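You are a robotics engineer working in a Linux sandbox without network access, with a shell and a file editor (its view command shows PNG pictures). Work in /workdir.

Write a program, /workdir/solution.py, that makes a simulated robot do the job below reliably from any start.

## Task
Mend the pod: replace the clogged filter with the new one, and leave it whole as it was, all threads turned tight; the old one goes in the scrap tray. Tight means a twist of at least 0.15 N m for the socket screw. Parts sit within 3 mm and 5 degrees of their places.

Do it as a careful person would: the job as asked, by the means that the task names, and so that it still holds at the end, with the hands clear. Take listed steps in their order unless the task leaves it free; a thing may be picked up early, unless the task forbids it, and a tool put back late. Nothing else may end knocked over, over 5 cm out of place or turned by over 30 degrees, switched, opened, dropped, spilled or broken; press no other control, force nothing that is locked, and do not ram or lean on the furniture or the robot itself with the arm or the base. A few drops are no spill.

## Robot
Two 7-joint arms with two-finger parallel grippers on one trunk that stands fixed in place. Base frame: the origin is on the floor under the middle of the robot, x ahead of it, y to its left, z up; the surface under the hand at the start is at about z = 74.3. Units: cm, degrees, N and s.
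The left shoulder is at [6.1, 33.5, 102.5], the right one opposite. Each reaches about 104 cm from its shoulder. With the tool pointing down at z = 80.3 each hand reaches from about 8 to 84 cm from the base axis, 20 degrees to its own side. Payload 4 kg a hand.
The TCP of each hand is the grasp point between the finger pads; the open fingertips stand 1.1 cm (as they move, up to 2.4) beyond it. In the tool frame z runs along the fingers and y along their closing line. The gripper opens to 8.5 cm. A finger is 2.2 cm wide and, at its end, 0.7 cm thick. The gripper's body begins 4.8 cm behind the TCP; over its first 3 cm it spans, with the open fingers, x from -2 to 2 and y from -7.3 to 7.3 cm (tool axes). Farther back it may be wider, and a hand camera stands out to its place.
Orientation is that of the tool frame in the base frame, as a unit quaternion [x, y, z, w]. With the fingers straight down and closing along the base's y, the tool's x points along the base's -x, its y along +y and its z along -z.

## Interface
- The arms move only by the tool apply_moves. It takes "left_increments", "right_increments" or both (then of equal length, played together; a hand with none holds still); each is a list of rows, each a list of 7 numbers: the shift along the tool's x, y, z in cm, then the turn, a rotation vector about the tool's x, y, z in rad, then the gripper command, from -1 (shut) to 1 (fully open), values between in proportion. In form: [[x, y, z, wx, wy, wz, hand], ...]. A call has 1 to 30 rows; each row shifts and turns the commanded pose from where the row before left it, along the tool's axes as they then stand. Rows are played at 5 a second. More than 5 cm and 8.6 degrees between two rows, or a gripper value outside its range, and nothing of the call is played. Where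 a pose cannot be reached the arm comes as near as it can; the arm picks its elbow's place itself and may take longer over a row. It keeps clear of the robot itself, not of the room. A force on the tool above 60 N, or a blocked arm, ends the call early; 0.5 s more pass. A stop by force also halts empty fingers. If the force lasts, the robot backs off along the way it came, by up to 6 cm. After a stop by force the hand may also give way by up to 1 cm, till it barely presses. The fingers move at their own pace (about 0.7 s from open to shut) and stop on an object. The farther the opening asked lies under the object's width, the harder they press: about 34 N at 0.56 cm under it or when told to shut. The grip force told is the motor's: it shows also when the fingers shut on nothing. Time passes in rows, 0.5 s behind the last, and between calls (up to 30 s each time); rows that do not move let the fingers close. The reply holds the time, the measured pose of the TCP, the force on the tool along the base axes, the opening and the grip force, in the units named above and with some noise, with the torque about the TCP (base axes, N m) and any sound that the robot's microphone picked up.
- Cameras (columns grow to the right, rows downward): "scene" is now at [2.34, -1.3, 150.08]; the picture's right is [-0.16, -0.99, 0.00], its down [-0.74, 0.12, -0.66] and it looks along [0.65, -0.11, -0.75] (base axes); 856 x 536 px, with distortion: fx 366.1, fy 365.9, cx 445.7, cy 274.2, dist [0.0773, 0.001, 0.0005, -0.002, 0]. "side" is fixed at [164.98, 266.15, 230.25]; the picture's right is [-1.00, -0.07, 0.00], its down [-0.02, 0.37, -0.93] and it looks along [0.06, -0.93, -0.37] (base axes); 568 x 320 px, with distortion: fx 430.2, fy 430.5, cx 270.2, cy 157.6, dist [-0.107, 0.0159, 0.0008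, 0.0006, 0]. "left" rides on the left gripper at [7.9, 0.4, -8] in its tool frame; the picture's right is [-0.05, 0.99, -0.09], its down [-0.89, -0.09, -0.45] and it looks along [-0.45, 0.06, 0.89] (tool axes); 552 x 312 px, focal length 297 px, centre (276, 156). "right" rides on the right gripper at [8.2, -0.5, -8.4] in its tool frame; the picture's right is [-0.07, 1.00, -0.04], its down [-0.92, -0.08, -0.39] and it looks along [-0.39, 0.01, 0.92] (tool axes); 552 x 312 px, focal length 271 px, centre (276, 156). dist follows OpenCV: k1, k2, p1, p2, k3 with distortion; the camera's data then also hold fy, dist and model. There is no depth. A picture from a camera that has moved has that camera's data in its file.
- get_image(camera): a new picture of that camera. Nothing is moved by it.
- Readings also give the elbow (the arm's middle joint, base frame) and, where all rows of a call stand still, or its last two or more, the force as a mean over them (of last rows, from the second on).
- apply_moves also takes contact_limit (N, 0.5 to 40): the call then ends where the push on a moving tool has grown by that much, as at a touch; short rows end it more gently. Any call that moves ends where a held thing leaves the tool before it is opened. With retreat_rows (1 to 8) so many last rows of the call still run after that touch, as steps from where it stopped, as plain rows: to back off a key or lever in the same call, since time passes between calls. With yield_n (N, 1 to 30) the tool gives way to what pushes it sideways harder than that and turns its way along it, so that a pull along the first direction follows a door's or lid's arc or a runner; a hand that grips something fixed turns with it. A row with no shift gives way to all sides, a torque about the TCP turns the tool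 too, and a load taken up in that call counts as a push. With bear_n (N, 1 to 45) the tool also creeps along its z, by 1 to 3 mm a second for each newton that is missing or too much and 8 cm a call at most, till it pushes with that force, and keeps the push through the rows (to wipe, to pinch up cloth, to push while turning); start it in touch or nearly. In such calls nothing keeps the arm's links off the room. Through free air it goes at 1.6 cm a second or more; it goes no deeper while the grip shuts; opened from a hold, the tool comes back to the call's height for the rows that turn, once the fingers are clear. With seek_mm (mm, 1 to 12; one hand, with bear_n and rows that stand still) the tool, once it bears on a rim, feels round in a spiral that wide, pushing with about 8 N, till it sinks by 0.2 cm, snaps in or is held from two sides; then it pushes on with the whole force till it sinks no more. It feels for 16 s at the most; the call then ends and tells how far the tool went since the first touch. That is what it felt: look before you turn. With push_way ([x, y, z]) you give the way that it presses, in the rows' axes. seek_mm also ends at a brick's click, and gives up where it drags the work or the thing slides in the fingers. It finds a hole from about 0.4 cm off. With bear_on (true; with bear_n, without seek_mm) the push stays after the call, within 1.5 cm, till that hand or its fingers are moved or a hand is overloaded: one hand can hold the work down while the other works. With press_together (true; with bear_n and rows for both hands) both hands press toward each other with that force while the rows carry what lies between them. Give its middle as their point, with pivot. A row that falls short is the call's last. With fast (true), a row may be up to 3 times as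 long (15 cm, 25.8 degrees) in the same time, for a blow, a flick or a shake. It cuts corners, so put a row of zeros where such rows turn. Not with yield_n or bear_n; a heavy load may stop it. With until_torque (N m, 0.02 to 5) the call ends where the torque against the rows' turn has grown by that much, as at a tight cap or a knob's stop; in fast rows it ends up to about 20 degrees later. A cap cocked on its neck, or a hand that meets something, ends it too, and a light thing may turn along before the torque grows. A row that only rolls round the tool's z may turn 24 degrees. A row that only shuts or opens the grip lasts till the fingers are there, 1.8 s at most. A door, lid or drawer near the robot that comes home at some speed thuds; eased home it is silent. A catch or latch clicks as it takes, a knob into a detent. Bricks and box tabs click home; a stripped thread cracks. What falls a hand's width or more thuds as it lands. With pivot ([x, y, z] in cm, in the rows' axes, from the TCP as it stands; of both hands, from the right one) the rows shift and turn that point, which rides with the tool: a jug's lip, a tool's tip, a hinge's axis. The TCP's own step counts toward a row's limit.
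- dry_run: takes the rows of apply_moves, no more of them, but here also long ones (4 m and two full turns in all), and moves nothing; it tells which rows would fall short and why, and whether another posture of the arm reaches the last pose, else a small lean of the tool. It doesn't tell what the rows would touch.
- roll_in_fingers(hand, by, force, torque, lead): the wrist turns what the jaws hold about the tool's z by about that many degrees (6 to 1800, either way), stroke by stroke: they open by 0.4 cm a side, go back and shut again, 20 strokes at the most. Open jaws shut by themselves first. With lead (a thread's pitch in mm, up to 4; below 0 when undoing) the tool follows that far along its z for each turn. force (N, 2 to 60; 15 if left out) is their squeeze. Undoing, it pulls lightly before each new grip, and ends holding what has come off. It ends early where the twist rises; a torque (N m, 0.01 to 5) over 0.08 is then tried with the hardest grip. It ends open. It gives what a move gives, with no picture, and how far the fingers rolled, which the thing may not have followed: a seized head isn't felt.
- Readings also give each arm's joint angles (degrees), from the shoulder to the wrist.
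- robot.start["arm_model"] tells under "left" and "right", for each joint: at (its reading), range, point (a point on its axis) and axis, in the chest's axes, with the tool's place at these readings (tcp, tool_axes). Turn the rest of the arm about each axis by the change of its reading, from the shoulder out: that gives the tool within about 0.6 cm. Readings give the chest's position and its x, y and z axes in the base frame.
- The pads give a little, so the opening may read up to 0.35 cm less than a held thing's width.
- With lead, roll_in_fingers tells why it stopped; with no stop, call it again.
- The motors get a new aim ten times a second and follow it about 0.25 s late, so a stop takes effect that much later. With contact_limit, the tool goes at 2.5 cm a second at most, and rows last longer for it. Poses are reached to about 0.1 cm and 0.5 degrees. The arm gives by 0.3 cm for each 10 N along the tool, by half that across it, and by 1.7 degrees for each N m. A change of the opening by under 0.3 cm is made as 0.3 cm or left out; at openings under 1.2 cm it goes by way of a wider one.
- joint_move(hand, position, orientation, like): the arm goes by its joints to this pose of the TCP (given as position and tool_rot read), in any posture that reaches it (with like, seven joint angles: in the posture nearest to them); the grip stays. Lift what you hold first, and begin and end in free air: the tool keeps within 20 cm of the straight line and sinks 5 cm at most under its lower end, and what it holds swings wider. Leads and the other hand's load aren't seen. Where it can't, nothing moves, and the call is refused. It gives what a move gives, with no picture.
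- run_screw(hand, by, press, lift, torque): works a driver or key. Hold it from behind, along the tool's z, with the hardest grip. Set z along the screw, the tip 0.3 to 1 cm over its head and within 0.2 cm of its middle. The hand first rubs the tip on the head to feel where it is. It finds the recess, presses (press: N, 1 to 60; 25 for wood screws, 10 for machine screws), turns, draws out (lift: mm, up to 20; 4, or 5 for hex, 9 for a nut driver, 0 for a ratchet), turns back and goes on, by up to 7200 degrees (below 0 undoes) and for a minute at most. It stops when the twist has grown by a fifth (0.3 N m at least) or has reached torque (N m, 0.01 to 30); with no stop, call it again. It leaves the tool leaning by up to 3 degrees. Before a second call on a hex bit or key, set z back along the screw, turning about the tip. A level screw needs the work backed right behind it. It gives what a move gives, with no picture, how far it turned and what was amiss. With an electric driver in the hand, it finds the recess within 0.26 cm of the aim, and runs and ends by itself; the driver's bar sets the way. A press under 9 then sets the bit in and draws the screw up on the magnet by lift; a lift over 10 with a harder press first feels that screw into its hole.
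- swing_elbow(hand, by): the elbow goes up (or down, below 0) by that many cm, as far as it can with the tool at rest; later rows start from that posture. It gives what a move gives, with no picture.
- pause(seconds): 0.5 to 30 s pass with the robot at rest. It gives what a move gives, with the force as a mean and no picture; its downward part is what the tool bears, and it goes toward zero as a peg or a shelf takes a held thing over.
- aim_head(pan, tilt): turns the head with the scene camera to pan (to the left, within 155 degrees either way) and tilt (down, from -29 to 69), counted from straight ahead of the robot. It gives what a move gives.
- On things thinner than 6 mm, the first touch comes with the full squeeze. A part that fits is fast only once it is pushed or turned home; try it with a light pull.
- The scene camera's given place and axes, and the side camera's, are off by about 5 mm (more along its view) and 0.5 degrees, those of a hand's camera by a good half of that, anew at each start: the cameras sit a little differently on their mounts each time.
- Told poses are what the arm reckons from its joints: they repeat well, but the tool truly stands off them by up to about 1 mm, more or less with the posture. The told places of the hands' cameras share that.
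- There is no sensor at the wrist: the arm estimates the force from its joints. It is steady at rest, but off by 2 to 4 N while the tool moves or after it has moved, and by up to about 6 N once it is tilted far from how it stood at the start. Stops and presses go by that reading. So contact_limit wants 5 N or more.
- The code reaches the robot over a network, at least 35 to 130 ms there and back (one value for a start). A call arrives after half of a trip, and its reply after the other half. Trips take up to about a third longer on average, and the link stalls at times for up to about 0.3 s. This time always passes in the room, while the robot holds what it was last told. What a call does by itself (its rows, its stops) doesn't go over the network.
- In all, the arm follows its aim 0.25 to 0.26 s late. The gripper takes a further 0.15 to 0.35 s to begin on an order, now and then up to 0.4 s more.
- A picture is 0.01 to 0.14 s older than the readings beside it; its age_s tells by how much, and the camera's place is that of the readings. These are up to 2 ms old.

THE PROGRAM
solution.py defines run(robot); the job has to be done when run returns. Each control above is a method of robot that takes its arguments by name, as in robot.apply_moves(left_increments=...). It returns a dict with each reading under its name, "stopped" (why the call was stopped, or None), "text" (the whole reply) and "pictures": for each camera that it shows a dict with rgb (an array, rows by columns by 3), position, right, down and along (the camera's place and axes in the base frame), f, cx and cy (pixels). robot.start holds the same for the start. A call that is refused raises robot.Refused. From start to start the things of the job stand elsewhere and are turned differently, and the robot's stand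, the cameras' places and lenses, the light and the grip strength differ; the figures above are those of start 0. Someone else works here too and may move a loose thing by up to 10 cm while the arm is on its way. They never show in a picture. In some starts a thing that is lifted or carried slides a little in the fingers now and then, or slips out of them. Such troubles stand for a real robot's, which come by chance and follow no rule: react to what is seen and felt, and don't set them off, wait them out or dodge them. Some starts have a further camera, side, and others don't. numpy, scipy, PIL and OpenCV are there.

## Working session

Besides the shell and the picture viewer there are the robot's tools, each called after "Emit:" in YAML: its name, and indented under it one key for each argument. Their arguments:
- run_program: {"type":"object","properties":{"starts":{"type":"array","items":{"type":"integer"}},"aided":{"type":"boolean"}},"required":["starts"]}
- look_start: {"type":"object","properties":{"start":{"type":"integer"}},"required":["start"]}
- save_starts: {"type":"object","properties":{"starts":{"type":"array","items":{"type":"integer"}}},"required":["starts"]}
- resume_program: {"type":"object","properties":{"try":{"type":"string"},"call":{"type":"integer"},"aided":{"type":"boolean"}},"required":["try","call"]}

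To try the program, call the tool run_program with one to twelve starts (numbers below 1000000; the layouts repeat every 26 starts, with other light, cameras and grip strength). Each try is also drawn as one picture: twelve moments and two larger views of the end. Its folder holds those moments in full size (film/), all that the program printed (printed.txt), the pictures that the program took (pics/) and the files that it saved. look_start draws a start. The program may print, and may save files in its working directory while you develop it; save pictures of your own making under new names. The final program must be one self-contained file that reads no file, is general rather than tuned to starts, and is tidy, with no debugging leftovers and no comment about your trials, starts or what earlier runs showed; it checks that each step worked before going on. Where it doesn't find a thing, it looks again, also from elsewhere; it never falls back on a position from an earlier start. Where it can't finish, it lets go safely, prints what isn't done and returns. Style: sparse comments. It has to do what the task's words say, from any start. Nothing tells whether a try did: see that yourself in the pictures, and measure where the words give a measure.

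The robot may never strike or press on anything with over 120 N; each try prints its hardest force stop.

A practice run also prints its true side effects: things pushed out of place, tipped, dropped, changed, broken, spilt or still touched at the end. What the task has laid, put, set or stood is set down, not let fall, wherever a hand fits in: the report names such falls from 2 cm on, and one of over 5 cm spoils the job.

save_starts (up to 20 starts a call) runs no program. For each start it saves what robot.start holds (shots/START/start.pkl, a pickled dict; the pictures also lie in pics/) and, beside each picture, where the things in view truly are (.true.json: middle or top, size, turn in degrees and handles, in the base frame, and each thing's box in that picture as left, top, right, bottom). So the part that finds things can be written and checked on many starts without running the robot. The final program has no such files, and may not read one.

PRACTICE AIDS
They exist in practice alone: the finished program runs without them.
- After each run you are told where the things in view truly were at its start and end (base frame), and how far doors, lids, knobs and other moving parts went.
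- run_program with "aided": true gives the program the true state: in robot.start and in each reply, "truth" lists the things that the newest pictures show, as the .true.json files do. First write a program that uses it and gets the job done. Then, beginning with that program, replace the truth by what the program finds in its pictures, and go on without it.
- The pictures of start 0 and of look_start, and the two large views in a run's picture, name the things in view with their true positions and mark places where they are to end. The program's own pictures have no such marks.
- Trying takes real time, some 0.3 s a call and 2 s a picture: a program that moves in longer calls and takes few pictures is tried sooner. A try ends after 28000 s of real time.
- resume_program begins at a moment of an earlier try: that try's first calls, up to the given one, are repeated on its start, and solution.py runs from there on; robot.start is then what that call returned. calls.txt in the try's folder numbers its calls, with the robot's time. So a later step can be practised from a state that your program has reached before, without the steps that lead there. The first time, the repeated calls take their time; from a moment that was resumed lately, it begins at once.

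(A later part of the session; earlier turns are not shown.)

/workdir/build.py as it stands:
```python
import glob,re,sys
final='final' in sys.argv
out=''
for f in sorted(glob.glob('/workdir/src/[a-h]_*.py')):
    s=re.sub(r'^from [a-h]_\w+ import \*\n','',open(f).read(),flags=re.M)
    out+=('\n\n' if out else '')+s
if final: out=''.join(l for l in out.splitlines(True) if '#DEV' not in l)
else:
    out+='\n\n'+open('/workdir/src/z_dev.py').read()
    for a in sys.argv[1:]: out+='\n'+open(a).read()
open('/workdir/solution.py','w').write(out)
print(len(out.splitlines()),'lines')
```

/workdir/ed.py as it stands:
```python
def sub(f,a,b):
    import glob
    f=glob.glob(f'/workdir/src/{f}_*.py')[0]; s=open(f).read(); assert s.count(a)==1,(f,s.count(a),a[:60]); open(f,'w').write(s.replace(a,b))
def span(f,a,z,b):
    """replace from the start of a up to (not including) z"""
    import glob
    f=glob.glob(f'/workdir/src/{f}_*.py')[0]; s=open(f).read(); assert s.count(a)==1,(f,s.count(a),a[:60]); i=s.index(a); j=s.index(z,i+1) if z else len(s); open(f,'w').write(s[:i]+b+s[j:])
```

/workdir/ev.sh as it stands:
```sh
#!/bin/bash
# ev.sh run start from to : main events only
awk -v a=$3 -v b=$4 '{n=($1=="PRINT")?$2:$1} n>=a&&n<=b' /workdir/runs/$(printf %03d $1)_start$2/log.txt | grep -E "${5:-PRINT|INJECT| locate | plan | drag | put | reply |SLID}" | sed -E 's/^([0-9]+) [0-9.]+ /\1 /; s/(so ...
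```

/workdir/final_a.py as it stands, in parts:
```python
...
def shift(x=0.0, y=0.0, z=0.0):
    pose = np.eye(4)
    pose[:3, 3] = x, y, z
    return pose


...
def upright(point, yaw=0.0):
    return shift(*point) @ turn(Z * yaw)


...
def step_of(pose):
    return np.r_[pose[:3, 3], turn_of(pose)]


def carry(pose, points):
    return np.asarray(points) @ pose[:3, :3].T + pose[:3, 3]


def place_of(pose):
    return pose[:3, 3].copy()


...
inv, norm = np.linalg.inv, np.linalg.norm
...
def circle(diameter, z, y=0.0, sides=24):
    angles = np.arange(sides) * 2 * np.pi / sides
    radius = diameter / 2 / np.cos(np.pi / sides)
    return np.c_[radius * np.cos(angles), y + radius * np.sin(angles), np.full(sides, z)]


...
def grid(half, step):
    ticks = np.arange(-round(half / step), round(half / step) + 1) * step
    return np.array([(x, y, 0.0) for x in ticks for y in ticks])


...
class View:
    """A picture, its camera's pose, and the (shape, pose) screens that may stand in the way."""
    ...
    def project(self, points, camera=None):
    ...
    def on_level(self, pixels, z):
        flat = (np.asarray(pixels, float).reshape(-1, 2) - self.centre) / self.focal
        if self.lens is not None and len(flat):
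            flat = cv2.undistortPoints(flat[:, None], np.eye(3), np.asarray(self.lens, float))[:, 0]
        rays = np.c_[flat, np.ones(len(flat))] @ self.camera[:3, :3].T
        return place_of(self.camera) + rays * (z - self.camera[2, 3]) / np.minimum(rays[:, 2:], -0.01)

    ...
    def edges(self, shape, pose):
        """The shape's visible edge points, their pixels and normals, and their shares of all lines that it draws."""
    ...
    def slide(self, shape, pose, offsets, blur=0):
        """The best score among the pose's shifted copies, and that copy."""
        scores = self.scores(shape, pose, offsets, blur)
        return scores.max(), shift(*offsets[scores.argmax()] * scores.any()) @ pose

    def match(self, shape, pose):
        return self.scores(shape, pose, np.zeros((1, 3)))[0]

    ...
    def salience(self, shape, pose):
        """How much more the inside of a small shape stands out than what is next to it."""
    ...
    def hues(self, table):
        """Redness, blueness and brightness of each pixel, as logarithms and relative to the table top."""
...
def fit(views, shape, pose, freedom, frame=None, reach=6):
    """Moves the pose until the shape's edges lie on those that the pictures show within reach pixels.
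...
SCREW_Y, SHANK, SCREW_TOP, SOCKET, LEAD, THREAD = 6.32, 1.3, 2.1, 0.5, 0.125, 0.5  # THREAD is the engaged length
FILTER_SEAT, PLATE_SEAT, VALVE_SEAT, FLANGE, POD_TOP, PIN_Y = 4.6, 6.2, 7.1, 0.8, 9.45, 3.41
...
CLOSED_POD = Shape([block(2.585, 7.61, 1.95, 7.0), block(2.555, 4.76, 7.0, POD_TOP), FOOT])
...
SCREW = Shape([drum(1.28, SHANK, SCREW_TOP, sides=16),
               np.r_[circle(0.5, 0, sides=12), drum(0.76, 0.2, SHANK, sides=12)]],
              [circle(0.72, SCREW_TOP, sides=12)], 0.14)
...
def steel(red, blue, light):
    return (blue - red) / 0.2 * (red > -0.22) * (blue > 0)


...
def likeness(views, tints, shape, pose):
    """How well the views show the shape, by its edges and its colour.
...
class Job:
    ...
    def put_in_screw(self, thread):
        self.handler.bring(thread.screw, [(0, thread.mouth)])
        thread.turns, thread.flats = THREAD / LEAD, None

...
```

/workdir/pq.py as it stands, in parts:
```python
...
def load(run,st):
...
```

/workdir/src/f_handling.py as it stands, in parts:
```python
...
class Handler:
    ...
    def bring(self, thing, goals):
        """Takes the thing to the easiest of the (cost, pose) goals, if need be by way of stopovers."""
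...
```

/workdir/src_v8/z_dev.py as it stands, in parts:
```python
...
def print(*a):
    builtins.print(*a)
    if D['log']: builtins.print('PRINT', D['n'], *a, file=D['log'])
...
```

View /workdir/pics/m1.png

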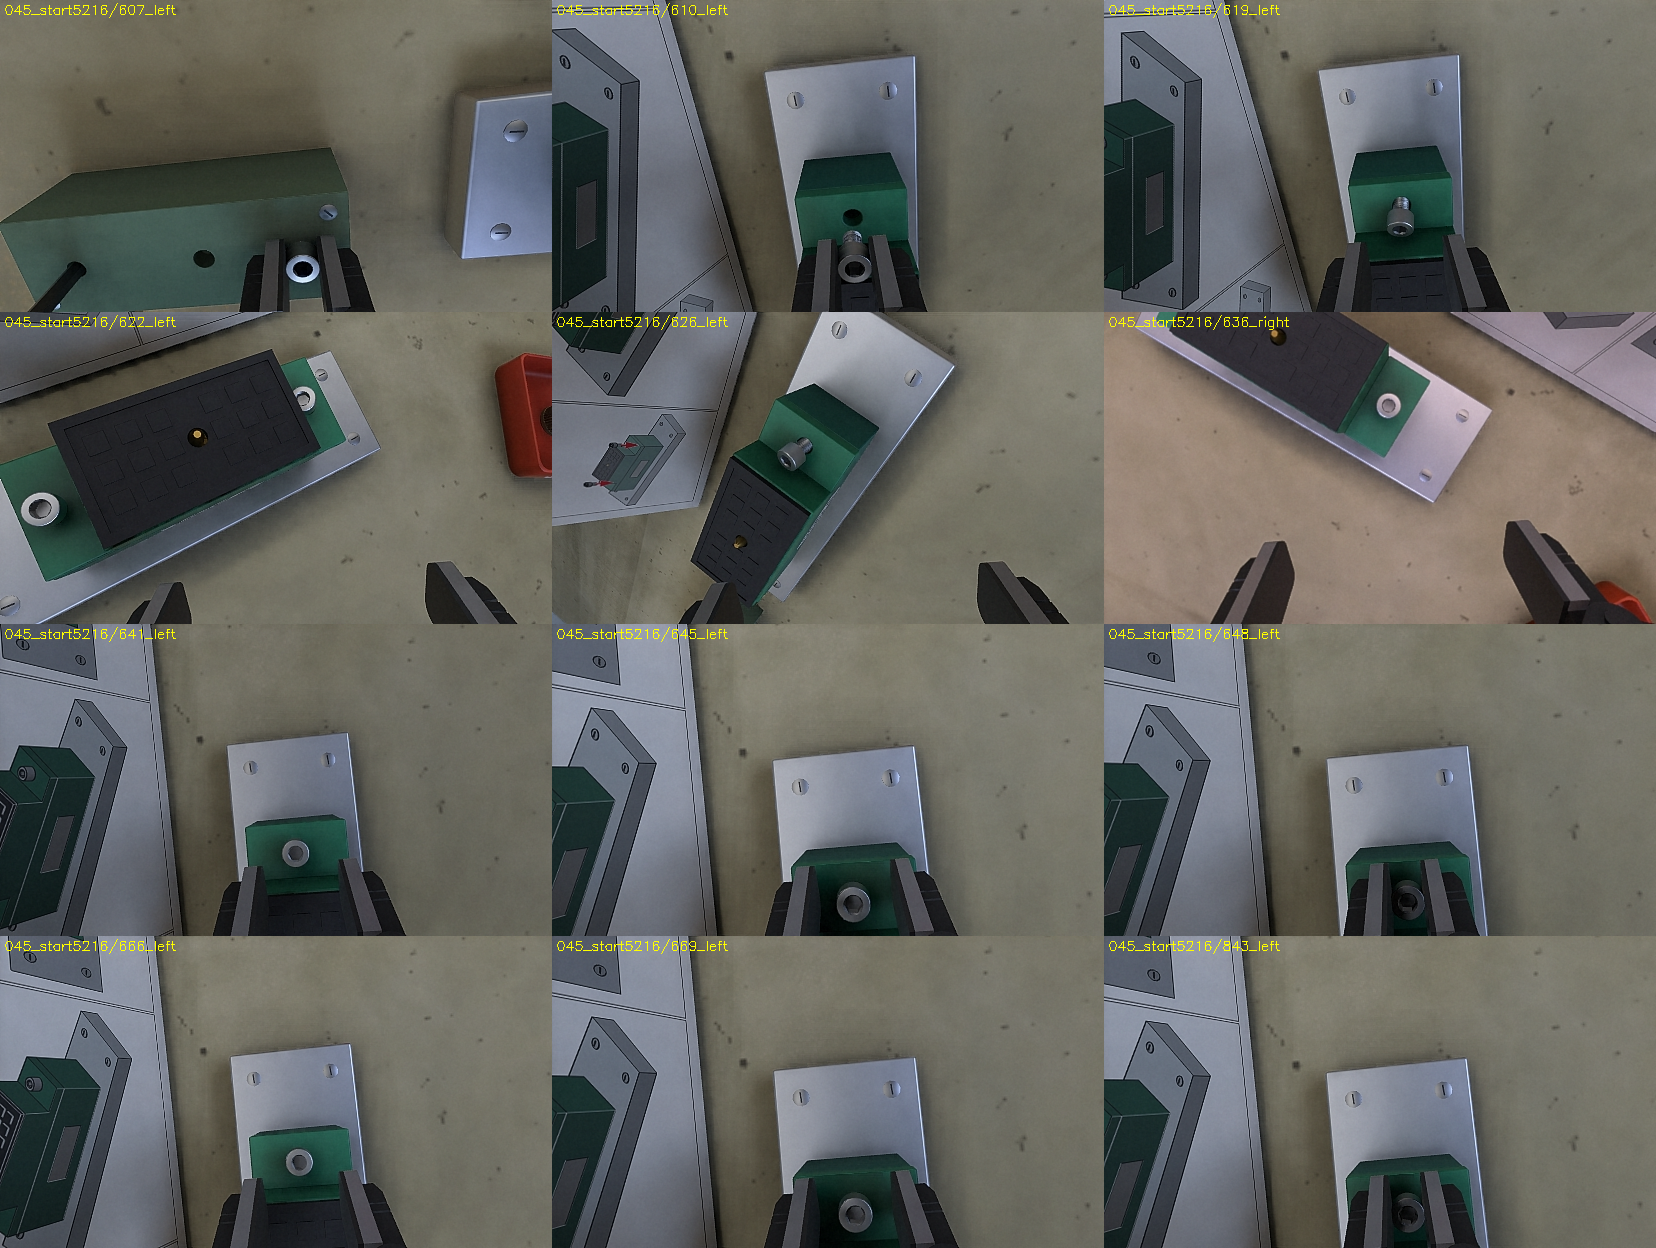

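```bash
cd /workdir && cat src/a_geometry.py src/b_vision.py
```

```text
"""Replaces the clogged filter of the vacuum pod. Lengths in cm, angles in degrees; poses are 4 x 4 matrices."""
from contextlib import contextmanager, suppress
from copy import copy
from dataclasses import dataclass, replace
from functools import cache
from itertools import chain, permutations, product

import cv2
import numpy as np
from scipy.spatial import ConvexHull
from scipy.spatial.transform import Rotation

X, Y, Z = np.eye(3)


# ---------------------------------------------------------------- geometry

def shift(x=0.0, y=0.0, z=0.0):
    pose = np.eye(4)
    pose[:3, 3] = x, y, z
    return pose


def turn(vector):
    pose = np.eye(4)
    pose[:3, :3] = cv2.Rodrigues(np.radians(np.asarray(vector, float)))[0]
    return pose


def turn_of(pose):
    return np.degrees(Rotation.from_matrix(pose[:3, :3]).as_rotvec())


def turn_about(point, vector):
    return shift(*point) @ turn(vector) @ shift(*-np.asarray(point))


def upright(point, yaw=0.0):
    return shift(*point) @ turn(Z * yaw)


def nudge(step):
    return shift(*step[:3]) @ turn(step[3:])


def step_of(pose):
    return np.r_[pose[:3, 3], turn_of(pose)]


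def carry(pose, points):
    return np.asarray(points) @ pose[:3, :3].T + pose[:3, 3]


def place_of(pose):
    return pose[:3, 3].copy()


def yaw_of(pose):
    return np.degrees(np.arctan2(-pose[0, 1], pose[1, 1]))


def tilt_of(pose):
    return np.degrees(np.arccos(np.clip(pose[2, 2], -1, 1)))


def wrap(angle, period=360.0):
    return (angle + period / 2) % period - period / 2


inv, norm = np.linalg.inv, np.linalg.norm
from a_geometry import *
# ---------------------------------------------------------------- shapes and their edges in pictures

def block(half_x, half_y, low, high):
    return np.array(list(product((-half_x, half_x), (-half_y, half_y), (low, high))), float)


def circle(diameter, z, y=0.0, sides=24):
    angles = np.arange(sides) * 2 * np.pi / sides
    radius = diameter / 2 / np.cos(np.pi / sides)
    return np.c_[radius * np.cos(angles), y + radius * np.sin(angles), np.full(sides, z)]


def drum(diameter, low, high, y=0.0, sides=24):
    return np.r_[circle(diameter, low, y, sides), circle(diameter, high, y, sides)]


def grid(half, step):
    ticks = np.arange(-round(half / step), round(half / step) + 1) * step
    return np.array([(x, y, 0.0) for x in ticks for y in ticks])


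class Shape:
    """Convex solids, and outlines that run anticlockwise on their faces, as points along their edges."""

    def __init__(self, solids, outlines=(), spacing=0.5, crease=37):
        self.solids, self.corners, self.spacing = solids, np.concatenate(solids), spacing
        self.middle = (solids[0].min(0) + solids[0].max(0)) / 2
        self.core = self.middle + 0.75 * (solids[0] - self.middle)
        self.low, self.high = self.corners.min(0), self.corners.max(0)
        self.size = norm(self.high - self.low)
        hulls = [ConvexHull(corners) for corners in solids]
        self.planes = [np.unique(hull.equations.round(6), axis=0) for hull in hulls]
        edges = []
        for loop in outlines:
            face = np.cross(loop[1] - loop[0], loop[2] - loop[1])
            edges += [(a, b, face, face, True) for a, b in zip(loop, np.roll(loop, 1, 0))]
        for corners, hull in zip(solids, hulls):
            for i, others in enumerate(hull.neighbors):
                for j in others[others > i]:
                    first, second = hull.equations[[i, j], :3]
                    if first @ second < 0.9999:
                        a, b = corners[np.intersect1d(hull.simplices[i], hull.simplices[j])]
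                        edges.append((a, b, first, second, first @ second < np.cos(np.radians(crease))))
        samples = []
        for a, b, first, second, sharp in edges:
            count = int(np.ceil(norm(b - a) / spacing))
            samples += [np.r_[a + (b - a) * (k + 0.5) / count, (b - a) / norm(b - a), first, second, sharp]
                        for k in range(count)]
        samples = np.array(samples)
        self.points, self.ways = samples[:, :3], samples[:, 3:6]
        self.faces, self.sharp = samples[:, 6:12].reshape(-1, 2, 3), samples[:, 12] > 0

    def near(self, other, pose, most):
        """The near points of the other shape, at that pose in this one's frame, and about how far off they are."""
        corners = carry(pose, other.corners)
        if (corners.max(0) < self.low - most).any() or (corners.min(0) > self.high + most).any():
            return corners[:0], np.zeros(0)
        points = np.concatenate([carry(pose, other.points), corners])
        points = points[((points > self.low - most) & (points < self.high + most)).all(1)]
        return points, np.min([(planes[:, :3] @ points.T + planes[:, 3:]).max(0) for planes in self.planes], 0)

    def hides(self, points, eye):
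        hidden = np.zeros(len(points), bool)
        for planes in self.planes:
            depth = points @ planes[:, :3].T + planes[:, 3] + 0.01
            slope = (eye - points) @ planes[:, :3].T + 1e-12
            crossing = -depth / slope
            enter = np.where(slope < 0, crossing, 0).max(1, initial=0)
            hidden |= enter < np.where(slope > 0, crossing, 1).min(1, initial=1)
        return hidden

    def edges_from(self, eye):
        facing = np.einsum("ijk,ik->ij", self.faces, eye - self.points) > 0
        chosen = np.flatnonzero(np.where(self.sharp, facing.any(1), facing[:, 0] != facing[:, 1]))
        return chosen[~self.hides(self.points[chosen], eye)]


def gap(shape, pose, obstacles, most=5.0):
    """The room, up to most, between a shape and the nearest of the (shape, pose) obstacles."""
    room = most
    for other, other_pose in obstacles:
        apart = other.near(shape, inv(other_pose) @ pose, most)[1].min(initial=most)
        if apart < most:
            room = shape.near(other, inv(pose) @ other_pose, most)[1].min(initial=min(room, apart))
    return room


def contacts(shape, pose, obstacles, most):
    """The points at which a shape comes that close to any of the (shape, pose) obstacles."""
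    found = [np.zeros((0, 3))]
    for obstacle in obstacles:
        for (first, frame), (second, second_pose) in permutations([obstacle, (shape, pose)]):
            points, distances = first.near(second, inv(frame) @ second_pose, most)
            found.append(carry(frame, points[distances < most]))
    return np.concatenate(found)


def hidden(points, eye, obstacles):
    behind = np.zeros(len(points), bool)
    for shape, pose in obstacles:
        back = inv(pose)
        behind[~behind] = shape.hides(carry(back, points[~behind]), carry(back, eye))
    return behind


def moved(shape, first, second):
    return norm(carry(first - second, shape.core), axis=1).max()


def sample(image, pixels):
    flat = pixels.clip(-99, 9999).reshape(len(pixels), -1, 2).astype(np.float32)
    return cv2.remap(image, flat, None, cv2.INTER_LINEAR).reshape(*pixels.shape[:-1], -1)


class View:
    """A picture, its camera's pose, and the (shape, pose) screens that may stand in the way."""

    def __init__(self, picture):
        self.rgb = picture["rgb"]  #DEV
        self.image = cv2.GaussianBlur(picture["rgb"].astype(np.float32), (0, 0), 0.7)
        self.size = np.array(self.image.shape[1::-1])
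        self.camera = shift(*picture["position"])
        axes = np.c_[picture["right"], picture["down"], picture["along"]]
        self.camera[:3, :3] = Rotation.from_matrix(axes).as_matrix()
        self.focal = np.array([picture["f"], picture.get("fy") or picture["f"]])
        self.centre = np.array([picture["cx"], picture["cy"]]) - 0.5
        self.lens = picture.get("dist")
        self.hands, self.screens, self.grains, self.speck_maps = [], [], {}, {}

    def project(self, points, camera=None):
        local = carry(inv(self.camera if camera is None else camera), points)
        depth = np.maximum(local[..., 2], 0.5)
        x, y = local[..., 0] / depth, local[..., 1] / depth
        if self.lens is not None:
            k1, k2, p1, p2, k3 = self.lens[:5]
            r2 = np.minimum(x * x + y * y, 3)
            gain = 1 + r2 * (k1 + r2 * (k2 + r2 * k3))
            x, y = (x * gain + 2 * p1 * x * y + p2 * (r2 + 2 * x * x),
                    y * gain + 2 * p2 * x * y + p1 * (r2 + 2 * y * y))
        return np.stack([x, y], -1) * self.focal + self.centre

    def on_level(self, pixels, z):
        flat = (np.asarray(pixels, float).reshape(-1, 2) - self.centre) / self.focal
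        if self.lens is not None and len(flat):
            flat = cv2.undistortPoints(flat[:, None], np.eye(3), np.asarray(self.lens, float))[:, 0]
        rays = np.c_[flat, np.ones(len(flat))] @ self.camera[:3, :3].T
        return place_of(self.camera) + rays * (z - self.camera[2, 3]) / np.minimum(rays[:, 2:], -0.01)

    def scale(self, pose):
        """Pixels to the centimetre at that place."""
        return self.focal[0] / max(carry(inv(self.camera), place_of(pose))[2], 5)

    def sees(self, points):
        pixels = self.project(points)
        free = ((pixels > 3) & (pixels < self.size - 4)).all(-1)
        free[free] = ~hidden(points[free], place_of(self.camera), self.screens)
        return free

    def silhouette(self, corners):
        outline = cv2.convexHull(self.project(corners).clip(-9999, 9999).round().astype(np.int32))
        return cv2.fillConvexPoly(np.zeros(self.size[::-1], np.uint8), outline, 1)

    def edges(self, shape, pose):
        """The shape's visible edge points, their pixels and normals, and their shares of all lines that it draws."""
        facing = shape.edges_from(carry(inv(pose), place_of(self.camera)))
        points = shape.points[facing]
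        pixels = self.project(carry(pose, points))
        along = self.project(carry(pose, points + 0.01 * shape.ways[facing])) - pixels
        normals = along[:, ::-1] * [1, -1] / (norm(along, axis=1, keepdims=True) + 1e-12)
        cells = (pixels // (1.8 * shape.spacing * self.scale(pose))) @ (1, 1e5)
        _, cell, crowds = np.unique(cells, return_inverse=True, return_counts=True)
        shown = self.sees(carry(pose, points))
        return points[shown], pixels[shown], normals[shown], 1 / crowds[cell[shown]] / len(crowds)

    def grain(self, blur):
        """Edge direction at each pixel as a doubled angle; its length is near 1 on a clear edge."""
        if blur not in self.grains:
            if blur:
                self.grains[blur] = cv2.GaussianBlur(self.grain(0), (0, 0), blur)
            else:
                log = np.log(self.image + 25)
                gx, gy = cv2.Scharr(log, -1, 1, 0) / 32, cv2.Scharr(log, -1, 0, 1) / 32
                xx, xy, yy = (gx * gx).sum(2), (gx * gy).sum(2), (gy * gy).sum(2)
                self.grains[0] = np.dstack([xx - yy, 2 * xy]) / (xx + yy + 0.05 ** 2)[..., None]
        return self.grains[blur]

    def discount_screens(self):
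        """Weakens the edges that the screens account for."""
        weights = np.ones(self.size[::-1], np.float32)
        for shape, pose in self.screens:
            _, pixels, normals, _ = self.edges(shape, pose)
            along = normals[:, ::-1] * [1, -1] * self.scale(pose) / 3
            cv2.polylines(weights, np.stack([pixels - along, pixels + along], 1).round().astype(np.int32), 0, 0.4, 4)
        self.grains = {0: self.grain(0) * weights[..., None]}

    def scores(self, shape, pose, offsets, blur=0, most=200000):
        """How well the edges match (0 to 1) for the pose shifted by each of the offsets."""
        points, _, normals, shares = self.edges(shape, pose)
        if len(points) < 12:
            return np.zeros(len(offsets))
        every = min(len(points) * len(offsets) // most, len(points) // 60) + 1
        across, down = normals[::every].T
        grain = sample(self.grain(round(blur)), self.project(carry(pose, points[::every]) + offsets[:, None]))
        matches = (grain * np.c_[across ** 2 - down ** 2, 2 * across * down]).sum(2)
        return np.average(matches, 1, shares[::every]) * min(1.0, shares.sum() / 0.4)

    def slide(self, shape, pose, offsets, blur=0):
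        """The best score among the pose's shifted copies, and that copy."""
        scores = self.scores(shape, pose, offsets, blur)
        return scores.max(), shift(*offsets[scores.argmax()] * scores.any()) @ pose

    def match(self, shape, pose):
        return self.scores(shape, pose, np.zeros((1, 3)))[0]

    def specks(self, width):
        """How much each pixel (0 to 1) stands out from the ground around things of about that width in pixels."""
        window = min(int(width / 8) * 10 + 5, 125)
        if window not in self.speck_maps:
            ground = cv2.medianBlur(self.image.astype(np.uint8), window).astype(np.float32)
            change = abs(np.log((self.image + 25) / (ground + 25))).max(2)
            self.speck_maps[window] = change ** 2 / (change ** 2 + 0.15 ** 2)
        return self.speck_maps[window]

    def salience(self, shape, pose):
        """How much more the inside of a small shape stands out than what is next to it."""
        eye, square = place_of(self.camera), grid(0.62 * shape.size, shape.size / 16)
        points = carry(pose, shape.middle) + square @ self.camera[:3, :3].T
        points = points[self.sees(points + 0.02 * (eye - points))]
        inside = hidden(points - 0.2 * (eye - points), eye, [(shape, pose)])
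        if not inside.any():
            return 0.0
        specks = sample(self.specks(shape.size * self.scale(pose)), self.project(points))
        return specks[inside].sum() / (inside.sum() + 5) - specks[~inside].sum() / ((~inside).sum() + 1)

    def contrast(self, bright, dark):
        """How clearly (-1 to 1) the first points show brighter than the second ones."""
        shown = [points[self.sees(points)] for points in (bright, dark)]
        if min(map(len, shown)) < 6:
            return 0.0
        first, second = (sample(self.image, self.project(points)).mean() + 25 for points in shown)
        return np.tanh(4 * np.log(first / second))

    def nearest_edges(self, pixels, normals, reach):
        """Offset along each normal to the likeliest edge, and how clear that edge is."""
        steps = np.arange(-np.ceil(reach) - 1, np.ceil(reach) + 1.1, 0.5)
        lines = pixels[:, None] + steps[:, None] * normals[:, None]
        side = (normals[:, ::-1] * [1, -1])[:, None]
        profile = sum(sample(self.image, (lines + k * side).clip(0, self.size - 1)) for k in (-1, 0, 1)) / 3
        slope = norm(profile[:, 2:] - profile[:, :-2], axis=2)
        before, here, after = slope[:, :-2], slope[:, 1:-1], slope[:, 2:]
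        contrast = here / (profile[:, 2:-2].mean(2) + 25)
        clear = np.where((here >= before) & (here > after), contrast ** 2 / (contrast ** 2 + 0.07 ** 2), 0)
        best = np.arange(len(pixels)), np.argmax(clear * np.exp(-(steps[2:-2] / reach) ** 2), 1)
        peak = (before - after)[best] / np.minimum((before - 2 * here + after)[best], -1e-6)
        return steps[2:-2][best[1]] + 0.25 * peak.clip(-1, 1), clear[best]

    def hues(self, table):
        """Redness, blueness and brightness of each pixel, as logarithms and relative to the table top."""
        spots = self.on_level(list(product(range(5, self.size[0], 12), range(5, self.size[1], 12))), table)
        spots = spots[self.sees(spots) & within_reach(spots)]
        red, green, blue = np.log(self.image + 12).transpose(2, 0, 1)
        hues = np.dstack([red - green, blue - green, green])
        return hues - np.median(sample(hues, self.project(spots)) if len(spots) else hues.reshape(-1, 3), 0)


def within_reach(points):
    return (points[..., 0] > 38) & (abs(points[..., 1]) < 72) & (norm(points[..., :2] * [1, 0.8], axis=-1) < 105)


def fit(views, shape, pose, freedom, frame=None, reach=6):
    """Moves the pose until the shape's edges lie on those that the pictures show within reach pixels.

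    freedom holds the expected errors along and about the axes of frame, by default a level one at the pose.
    """
    frame = shift(*place_of(pose)) if frame is None else frame
    pose = inv(frame) @ pose
    ways = np.diag(freedom)[np.flatnonzero(freedom)]
    state = np.zeros(len(ways))
    for reach in np.geomspace(max(reach, 2), 1.5, 4 + int(2 * np.log(max(reach, 2)))):
        now = frame @ nudge(state @ ways) @ pose
        nearby = [frame @ nudge(state @ ways + 1e-3 * way) @ pose for way in ways]
        rows = []
        for view in views:
            points, pixels, normals, _ = view.edges(shape, now)
            if len(points):
                slopes = [((view.project(carry(near, points)) - pixels) * normals).sum(1) * 1e3 for near in nearby]
                rows.append(np.array([*view.nearest_edges(pixels, normals, reach), *slopes]))
        if not rows:
            break
        rows = np.concatenate(rows, 1)
        offsets, clear, slopes = rows[0], rows[1], rows[2:]
        step = np.zeros(len(ways))
        for _ in range(4):
            weighted = slopes * clear / (1 + ((step @ slopes - offsets) / (0.5 * reach)) ** 2) ** 2
            step = np.linalg.solve(weighted @ slopes.T + np.eye(len(ways)), weighted @ offsets - state)
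        state += step
    return frame @ nudge(state @ ways) @ pose
```

```bash
cd /workdir && export OMP_NUM_THREADS=1 OPENBLAS_NUM_THREADS=1 && cat > t26.py <<'E'
import json,sys
from final_a import *
np.set_printoptions(suppress=True,precision=2)
P='runs/045_start5216/pics/'
def V(n):
    d=json.load(open(P+n+'.json')); d['rgb']=cv2.imread(P+n+'.png')[...,::-1].copy(); v=View(d); v.rgb=d['rgb']; return v
vs={n:V(n) for n in ['619_left','622_left','624_left','626_left','641_left','645_left','666_left','669_left']}
v=vs['622_left']
c=v.on_level([[198,126]],74.3+9.45)[0]; print(c)
best=max((v.slide(CLOSED_POD,upright((c[0],c[1],74.3+dz),yaw),grid(1.5,0.2),2) for yaw in range(-30,31,2) for dz in (-1,0,1)),key=lambda a:a[0])
pod=fit([vs[k] for k in ('622_left','624_left','626_left')],CLOSED_POD,best[1],(1,1,1,0,0,3),reach=8); print(step_of(pod))
ims=[]
for n,v in vs.items():
    p=fit([v],CLOSED_POD,v.slide(CLOSED_POD,pod,grid(.8,.1),1)[1],(.3,.3,.1,0,0,.3)); 
    v.screens=[(CLOSED_POD,p)]
    m=p@shift(0,-SCREW_Y,PLATE_SEAT)
    s=fit([v],SCREW,m,(1,1,0,0,0,0),reach=5); f=fit([v],SCREW,m,(.02,.02,.5,8,8,0),reach=5)
    tint=steel(*v.hues(pod[2,3]).transpose(2,0,1)).astype(np.float32)
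    print(n,'pod',round(v.match(CLOSED_POD,p),2),'at mouth',round(v.match(SCREW,m),2),'level',round(v.match(SCREW,s),2),round(v.salience(SCREW,s),2),round(likeness([v],[tint],SCREW,s),2),step_of(inv(m)@s)[:2],'free',round(v.match(SCREW,f),2),step_of(inv(m)@f))
    c=v.project(carry(m,1.2*Z)).astype(int); k=6
    im=cv2.copyMakeBorder(v.rgb[...,::-1],40,40,40,40,0)[c[1]:c[1]+80,c[0]:c[0]+80]; im=cv2.resize(im,None,fx=k,fy=k,interpolation=cv2.INTER_CUBIC)
    for q in v.edges(SCREW,m)[1]: cv2.circle(im,tuple(((q-c+40+.5)*k).astype(int).tolist()),1,(0,0,255),-1)
    ims.append(im[40:-40,40:-40])
cv2.imwrite('pics/m1.png',np.vstack([np.hstack(ims[:4]),np.hstack(ims[4:])]))
E
python3 t26.py
```

```text
[67.95  9.5  83.75]
[68.11  9.4  73.66  0.    0.   -5.19]
619_left pod 0.72 at mouth 0.16 level 0.19 0.22 0.22 [0.07 0.09] free 0.22 [-0.    0.    0.3   3.09  2.05 -0.  ]
622_left pod 0.85 at mouth -0.04 level -0.05 0.14 -0.06 [-0.   -0.02] free -0.02 [ 0.    0.   -0.05  0.88 -0.1   0.  ]
624_left pod 0.91 at mouth 0.12 level 0.18 0.27 0.23 [0.05 0.06] free 0.18 [ 0.    0.   -0.18 -1.54 -0.07  0.  ]
626_left pod 0.77 at mouth 0.19 level 0.2 0.18 0.21 [-0.05 -0.02] free 0.25 [ 0.    0.    0.17  4.05 -3.19  0.  ]
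641_left pod 0.65 at mouth 0.86 level 0.88 0.33 0.97 [0.03 0.  ] free 0.89 [-0.    0.   -0.05 -0.27  0.98  0.  ]
645_left pod 0.66 at mouth 0.8 level 0.85 0.22 0.88 [0.04 0.  ] free 0.85 [ 0.    0.   -0.01 -0.05  0.9  -0.  ]
666_left pod 0.64 at mouth 0.84 level 0.87 0.34 0.96 [ 0.04 -0.  ] free 0.88 [ 0.   -0.    0.11  0.58  0.99  0.  ]
669_left pod 0.66 at mouth 0.83 level 0.87 0.22 0.9 [ 0.03 -0.01] free 0.86 [ 0.01 -0.   -0.02  0.07  0.56  0.  ]
```

View /workdir/pics/m1.png

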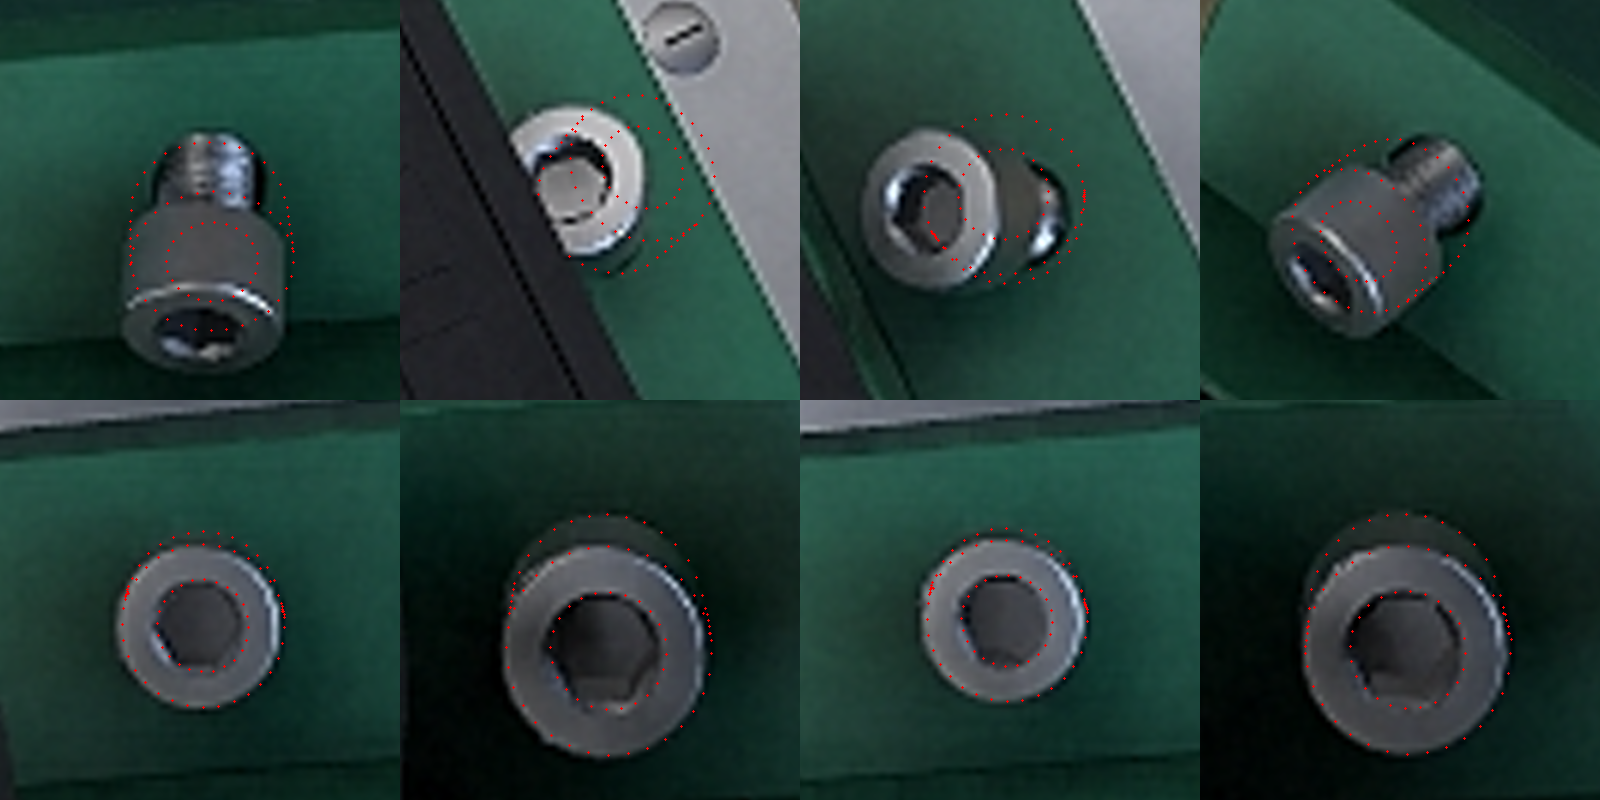

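```bash
cd /workdir && cp -r src src_v9 && python3 - <<'E'
from ed import *
sub('g','''        self.handler.bring(thread.screw, [(0, thread.mouth)])
        thread.turns''','''        """Stands the screw in its hole. If it is found there and does not lift, its thread has already caught."""
        try:
            self.handler.bring(thread.screw, [(0, thread.mouth)])
        except Fast:
            if norm(place_of(thread.screw.pose - thread.mouth)) > 0.6:
                raise
        thread.turns''')
E
python3 build.py
```

```text
2042 lines
```

Emit:
run_program:
  starts: [5216,5217]
  aided: true

```text
start 5216: the program ran to its end; ended at 1104 s after 795 calls; force stops 0; side effects: none; picture: runs/046_start5216/film.png
truly, at the start (base frame, cm): new filter middle [51.4, -8.5, 75.1], turned -159.0 degrees; suction plate middle [68.2, 9.4, 81.5], turned -95.0 degrees; socket screw middle [68.8, 15.6, 80.4], turned -95.0 degrees; socket screw middle [67.7, 3.1, 80.4], turned -95.0 degrees; scrap tray top [55.8, -22.2, 74.0], turned -121.0 degrees; scrap tray middle [55.8, -22.2, 75.1], turned -121.0 degrees; tee handle hex key middle [70.4, 39.8, 79.9], turned -95.0 degrees
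truly, at the end (base frame, cm): new filter middle [68.2, 9.3, 79.7], turned -164.0 degrees; suction plate middle [68.2, 9.3, 81.5], turned -95.0 degrees; socket screw middle [68.8, 15.6, 80.4], turned -39.0 degrees; socket screw middle [67.7, 3.1, 80.4], turned -48.0 degrees; clogged filter middle [55.8, -22.2, 75.5], turned -118.0 degrees; scrap tray top [55.8, -22.2, 74.0], turned -121.0 degrees
Trying again: the new filter cannot be put there as it is held.
The pod is mended.
t 1104.0 calls 795 cpu 46

start 5217: the program ran to its end; ended at 3284 s after 2283 calls; force stops 0; side effects: none; picture: runs/046_start5217/film.png
truly, at the start (base frame, cm): new filter middle [65.2, -38.3, 76.4], turned -134.0 degrees; suction plate middle [71.9, -18.3, 82.7], turned -105.0 degrees; socket screw middle [73.5, -12.2, 81.6], turned -105.0 degrees; socket screw middle [70.3, -24.4, 81.6], turned -105.0 degrees; scrap tray top [61.5, -55.4, 75.3], turned -120.0 degrees; scrap tray middle [61.5, -55.4, 76.3], turned -120.0 degrees; tee handle hex key middle [79.1, 11.3, 81.2], turned -105.0 degrees
truly, at the end (base frame, cm): new filter middle [72.0, -18.3, 81.0], turned -89.0 degrees; suction plate middle [71.9, -18.3, 82.7], turned -105.0 degrees; socket screw middle [73.5, -12.2, 81.6], turned 126.0 degrees; socket screw middle [70.3, -24.4, 81.6], turned -54.0 degrees; clogged filter middle [61.6, -55.4, 76.8], turned -180.0 degrees; scrap tray top [61.5, -55.4, 75.3], turned -120.0 degrees; scrap tray middle [61.5, -55.4, 76.3], turned -120.0 degrees
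Trying again: the key has shifted in the fingers.
Trying again: the key has shifted in the fingers.
Trying again: the key does not show in the fingers.
Trying again: the socket screw is not where it should be.
Trying again: the key does not go into the socket.
The pod is mended.
t 3284.2 calls 2283 cpu 205
```

```bash
cd /workdir && grep -E "STEP|PRINT|key plan|watch" runs/046_start5217/log.txt | cut -c1-150; grep -c peck runs/046_start5217/log.txt runs/046_start5216/log.txt; grep -E "calibrated| pod " runs/046_start5217/log.txt | cut -c1-170
```

```text
0 0 STEP find the pod
15 40.4 STEP find the tray and the new filter
24 61.3 STEP find the key
31 71.4 STEP undo the screws
31 71.4 key plan 47.38 [[-11.50 -42.62 0.00] -17.02 2.45]
42 95.5 watch 12.06 [[36.00 -37.10 0.00] -14.00 -122.70] [0.68 0.68 -0.26] [-0.97 -0.26 0.00]
PRINT 235 Trying again: the key has shifted in the fingers.
238 407.8 watch 10.30 [[53.95 -14.03 0.00] 4.35 -73.97] [0.00 0.97 -0.26] [0.26 -0.96 -0.00]
272 447.8 watch 9.95 [[49.73 -14.13 0.00] 6.21 -112.91] [0.25 0.93 -0.26] [-0.25 -0.97 0.00]
293 473.5 key plan 46.67 [[-11.18 -42.56 0.00] -17.23 2.52]
303 487.9 watch 12.06 [[36.00 -37.10 0.00] -14.00 -122.70] [0.68 0.68 -0.26] [-0.97 -0.26 -0.00]
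PRINT 533 Trying again: the key has shifted in the fingers.
536 869.8 watch 10.30 [[53.95 -14.03 0.00] 4.29 -73.91] [0.00 0.97 -0.26] [0.26 -0.96 -0.00]
567 909.7 watch 9.95 [[49.73 -14.13 0.00] 6.13 -112.84] [0.25 0.93 -0.26] [-0.25 -0.97 0.00]
588 934.8 key plan 46.67 [[-11.18 -42.56 0.00] -17.23 2.52]
598 949.3 watch 12.07 [[36.00 -37.10 0.00] -14.00 -122.70] [0.68 0.68 -0.26] [-0.97 -0.26 0.00]
PRINT 685 Trying again: the key does not show in the fingers.
688 1086.6 watch 10.30 [[53.95 -14.03 0.00] 4.35 -73.97] [0.00 0.97 -0.26] [0.26 -0.97 -0.00]
777 1254.5 watch 9.95 [[49.73 -14.13 0.00] 6.22 -112.92] [0.25 0.93 -0.26] [-0.25 -0.97 0.00]
798 1279.9 key plan 46.67 [[-11.18 -42.56 0.00] -17.23 2.52]
808 1294.9 watch 12.06 [[36.00 -37.10 0.00] -14.00 -122.70] [0.68 0.68 -0.26] [-0.97 -0.26 0.00]
970 1499.7 watch 11.94 [[37.65 -40.03 0.00] -34.03 -139.67] [0.84 0.48 -0.26] [-0.97 -0.26 -0.00]
1201 1837.3 watch 9.95 [[49.73 -14.13 0.00] 6.25 -112.95] [0.25 0.93 -0.26] [-0.25 -0.97 -0.00]
1222 1863.3 STEP take out the first screw
PRINT 1225 Trying again: the socket screw is not where it should be.
1277 1968.1 STEP take out the second screw
1298 1993.2 STEP take off the suction plate
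1317 2016.0 STEP take off the touch valve
1336 2036.8 STEP put the clogged filter in the scrap tray
1362 2072.3 STEP fit the new filter
1384 2096.1 STEP fit the touch valve
1404 2115.9 STEP fit the suction plate
1433 2147.4 STEP put in the first screw
1453 2170.4 STEP put in the second screw
1473 2194.6 STEP tighten the screws and put the key back
1473 2194.6 key plan 49.46 [[-13.08 -42.69 0.00] -15.91 1.88]
1484 2219.2 watch 9.84 [[49.73 -14.13 0.00] -16.27 -90.43] [0.25 0.93 -0.26] [-0.26 -0.97 -0.00]
1794 2613.5 watch 9.87 [[49.73 -14.13 0.00] -28.17 -78.54] [0.25 0.93 -0.26] [-0.26 -0.97 0.00]
PRINT 1982 Trying again: the key does not go into the socket.
1985 2926.3 watch 10.30 [[53.95 -14.03 0.00] 4.29 -73.92] [0.00 0.97 -0.26] [0.26 -0.96 -0.00]
2016 2964.1 watch 9.95 [[49.73 -14.13 0.00] 6.20 -112.90] [0.25 0.93 -0.26] [-0.25 -0.97 -0.00]
2037 2989.3 key plan 32.53 [[-11.18 -42.56 0.00] -17.23 2.52]
2047 3007.1 watch 9.87 [[49.73 -14.13 0.00] -28.17 -78.54] [0.25 0.93 -0.26] [-0.26 -0.97 0.00]
2261 3252.2 watch 9.95 [[49.73 -14.13 0.00] 6.27 -112.97] [0.25 0.93 -0.26] [-0.25 -0.97 0.00]
PRINT 2282 The pod is mended.
PRINT 2283 t 3284.2 calls 2283 cpu 205
runs/046_start5217/log.txt:187
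runs/046_start5216/log.txt:28
6 19.7 spot pod 5 [0.33 0.51 0.60] ERR [0.63 -0.32 -0.55] yaw -14.2/-15.0 tilt 0.0/0 #1
12 29.6 calibrated [-0.43 -0.11 0.09 0.08 0.18 -0.26] [0.79 0.83 0.82]
12 29.6 pod [71.90 -18.29 74.78 0.00 0.00 -14.59] [0.85 0.82 0.90] ERR [0.00 0.01 -0.07] yaw -14.6/-15.0 tilt 0.0/0 #2
15 40.4 calibrated [-0.20 0.13 0.18 -0.01 -0.09 -0.29] [0.80]
15 40.4 pod [71.95 -18.31 74.90 0.00 0.00 -14.55] [0.89] ERR [0.05 -0.01 0.05] yaw -14.6/-15.0 tilt 0.0/0 #3
PRINT 2282 The pod is mended.
```

```bash
cd /workdir && W=130 ./ev.sh 46 5217 0 520 "PRINT|peck|stroke|felt|wind|eased" | head -90
```

```text
51 felt .11 [-2.90 -1.10 .10]
60 peck True -.01 .05 [.00 .00] [.00 .00 .11]
67 peck True .00 .00 [-.06 .05] [.00 .00 .11]
74 peck True .01 -.04 [.01 -.11] [.00 .00 .11]
81 peck True -.07 -.07 [.08 .10] [.00 .00 .11]
88 peck True -.00 -.05 [-.15 -.03] [.00 .00 .11]
95 peck True .01 -.02 [.14 -.09] [.00 .00 .11]
102 peck True -.04 .41 [-.05 .18] [.00 .00 .11]
103 stroke .42 .00 [-3.00 -1.30 3.80] [-.02 -.17 .02]
110 peck False -.00 .01 [.00 .00] [-.08 .05 .11]
117 peck False -.06 -.06 [-.07 .07] [-.08 .05 .11]
124 peck False -.05 -.05 [.01 -.14] [-.08 .05 .11]
131 peck True -.04 -.06 [.00 .00] [-.08 .05 .11]
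138 peck True .02 .36 [-.06 .05] [-.08 .05 .11]
139 stroke .31 .00 [-1.80 -1.10 5.70] [.12 .03 .02]
146 peck False -.08 -.09 [.00 .00] [-.11 .02 .11]
153 peck False -.05 -.05 [-.07 .07] [-.11 .02 .11]
160 peck False -.05 .43 [.01 -.14] [-.11 .02 .11]
161 stroke .39 .00 [-1.50 -1.90 2.60] [.57 -.36 .33]
168 peck False -.14 -.14 [.00 .00] [.00 -.10 .11]
175 peck False -.10 -.10 [-.07 .07] [.00 -.10 .11]
182 peck False -.09 -.09 [.01 -.14] [.00 -.10 .11]
189 peck True -.09 -.14 [.00 .00] [.00 -.10 .11]
196 peck True -.14 -.18 [-.06 .05] [.00 -.10 .11]
203 peck True -.13 -.17 [.01 -.11] [.00 -.10 .11]
210 peck True -.15 -.18 [.08 .10] [.00 -.10 .11]
217 peck True -.13 -.19 [-.15 -.03] [.00 -.10 .11]
224 peck True -.19 -.24 [.14 -.09] [.00 -.10 .11]
231 peck True -.10 .30 [-.05 .18] [.00 -.10 .11]
PRINT 235 key has shifted in the fingers.
312 felt .12 [-.50 -1.10 2.20]
321 peck False -.17 -.17 [.00 .00] [.00 .00 .12]
328 peck False -.13 .30 [-.07 .07] [.00 .00 .12]
329 stroke .28 .17 [-3.80 -2.90 5.50] [.40 .05 .26]
336 peck False .28 .29 [.00 .00] [-.06 .12 .12]
343 peck False -.11 -.11 [-.07 .07] [-.06 .12 .12]
350 peck False .04 .39 [.01 -.14] [-.06 .12 .12]
351 stroke .35 .33 [-1.70 -1.80 6.10] [.56 .00 .23]
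358 peck False -.18 -.18 [.00 .00] [.02 -.06 .12]
365 peck False -.08 -.08 [-.07 .07] [.02 -.06 .12]
372 peck False -.09 .39 [.01 -.14] [.02 -.06 .12]
373 stroke .37 .50 [-1.60 -2.00 5.00] [.58 .02 .16]
380 peck False -.17 -.17 [.00 .00] [.01 -.09 .12]
387 peck False -.11 -.12 [-.07 .07] [.01 -.09 .12]
394 peck False -.19 -.19 [.01 -.14] [.01 -.09 .12]
401 peck True -.18 -.22 [.00 .00] [.01 -.09 .12]
408 peck True -.15 -.17 [-.06 .05] [.01 -.09 .12]
415 peck True -.18 -.24 [.01 -.11] [.01 -.09 .12]
422 peck True -.21 -.21 [.08 .10] [.01 -.09 .12]
429 peck True -.18 -.23 [-.15 -.03] [.01 -.09 .12]
436 peck True -.25 -.27 [.14 -.09] [.01 -.09 .12]
443 peck True -.15 .12 [-.05 .18] [.01 -.09 .12]
451 peck True .00 .28 [-.09 -.18] [.01 -.09 .12]
459 peck True -.25 -.28 [.20 .07] [.01 -.09 .12]
466 peck True -.26 .17 [-.21 .09] [.01 -.09 .12]
473 peck True -.29 -.30 [.10 -.21] [.01 -.09 .12]
480 peck True -.28 -.33 [.07 .24] [.01 -.09 .12]
487 peck True -.30 -.33 [-.22 -.13] [.01 -.09 .12]
494 peck True -.32 -.35 [.26 -.06] [.01 -.09 .12]
501 peck True -.23 -.25 [-.16 .23] [.01 -.09 .12]
508 peck True -.33 -.38 [-.04 -.29] [.01 -.09 .12]
515 peck True -.32 -.35 [.23 .19] [.01 -.09 .12]
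```

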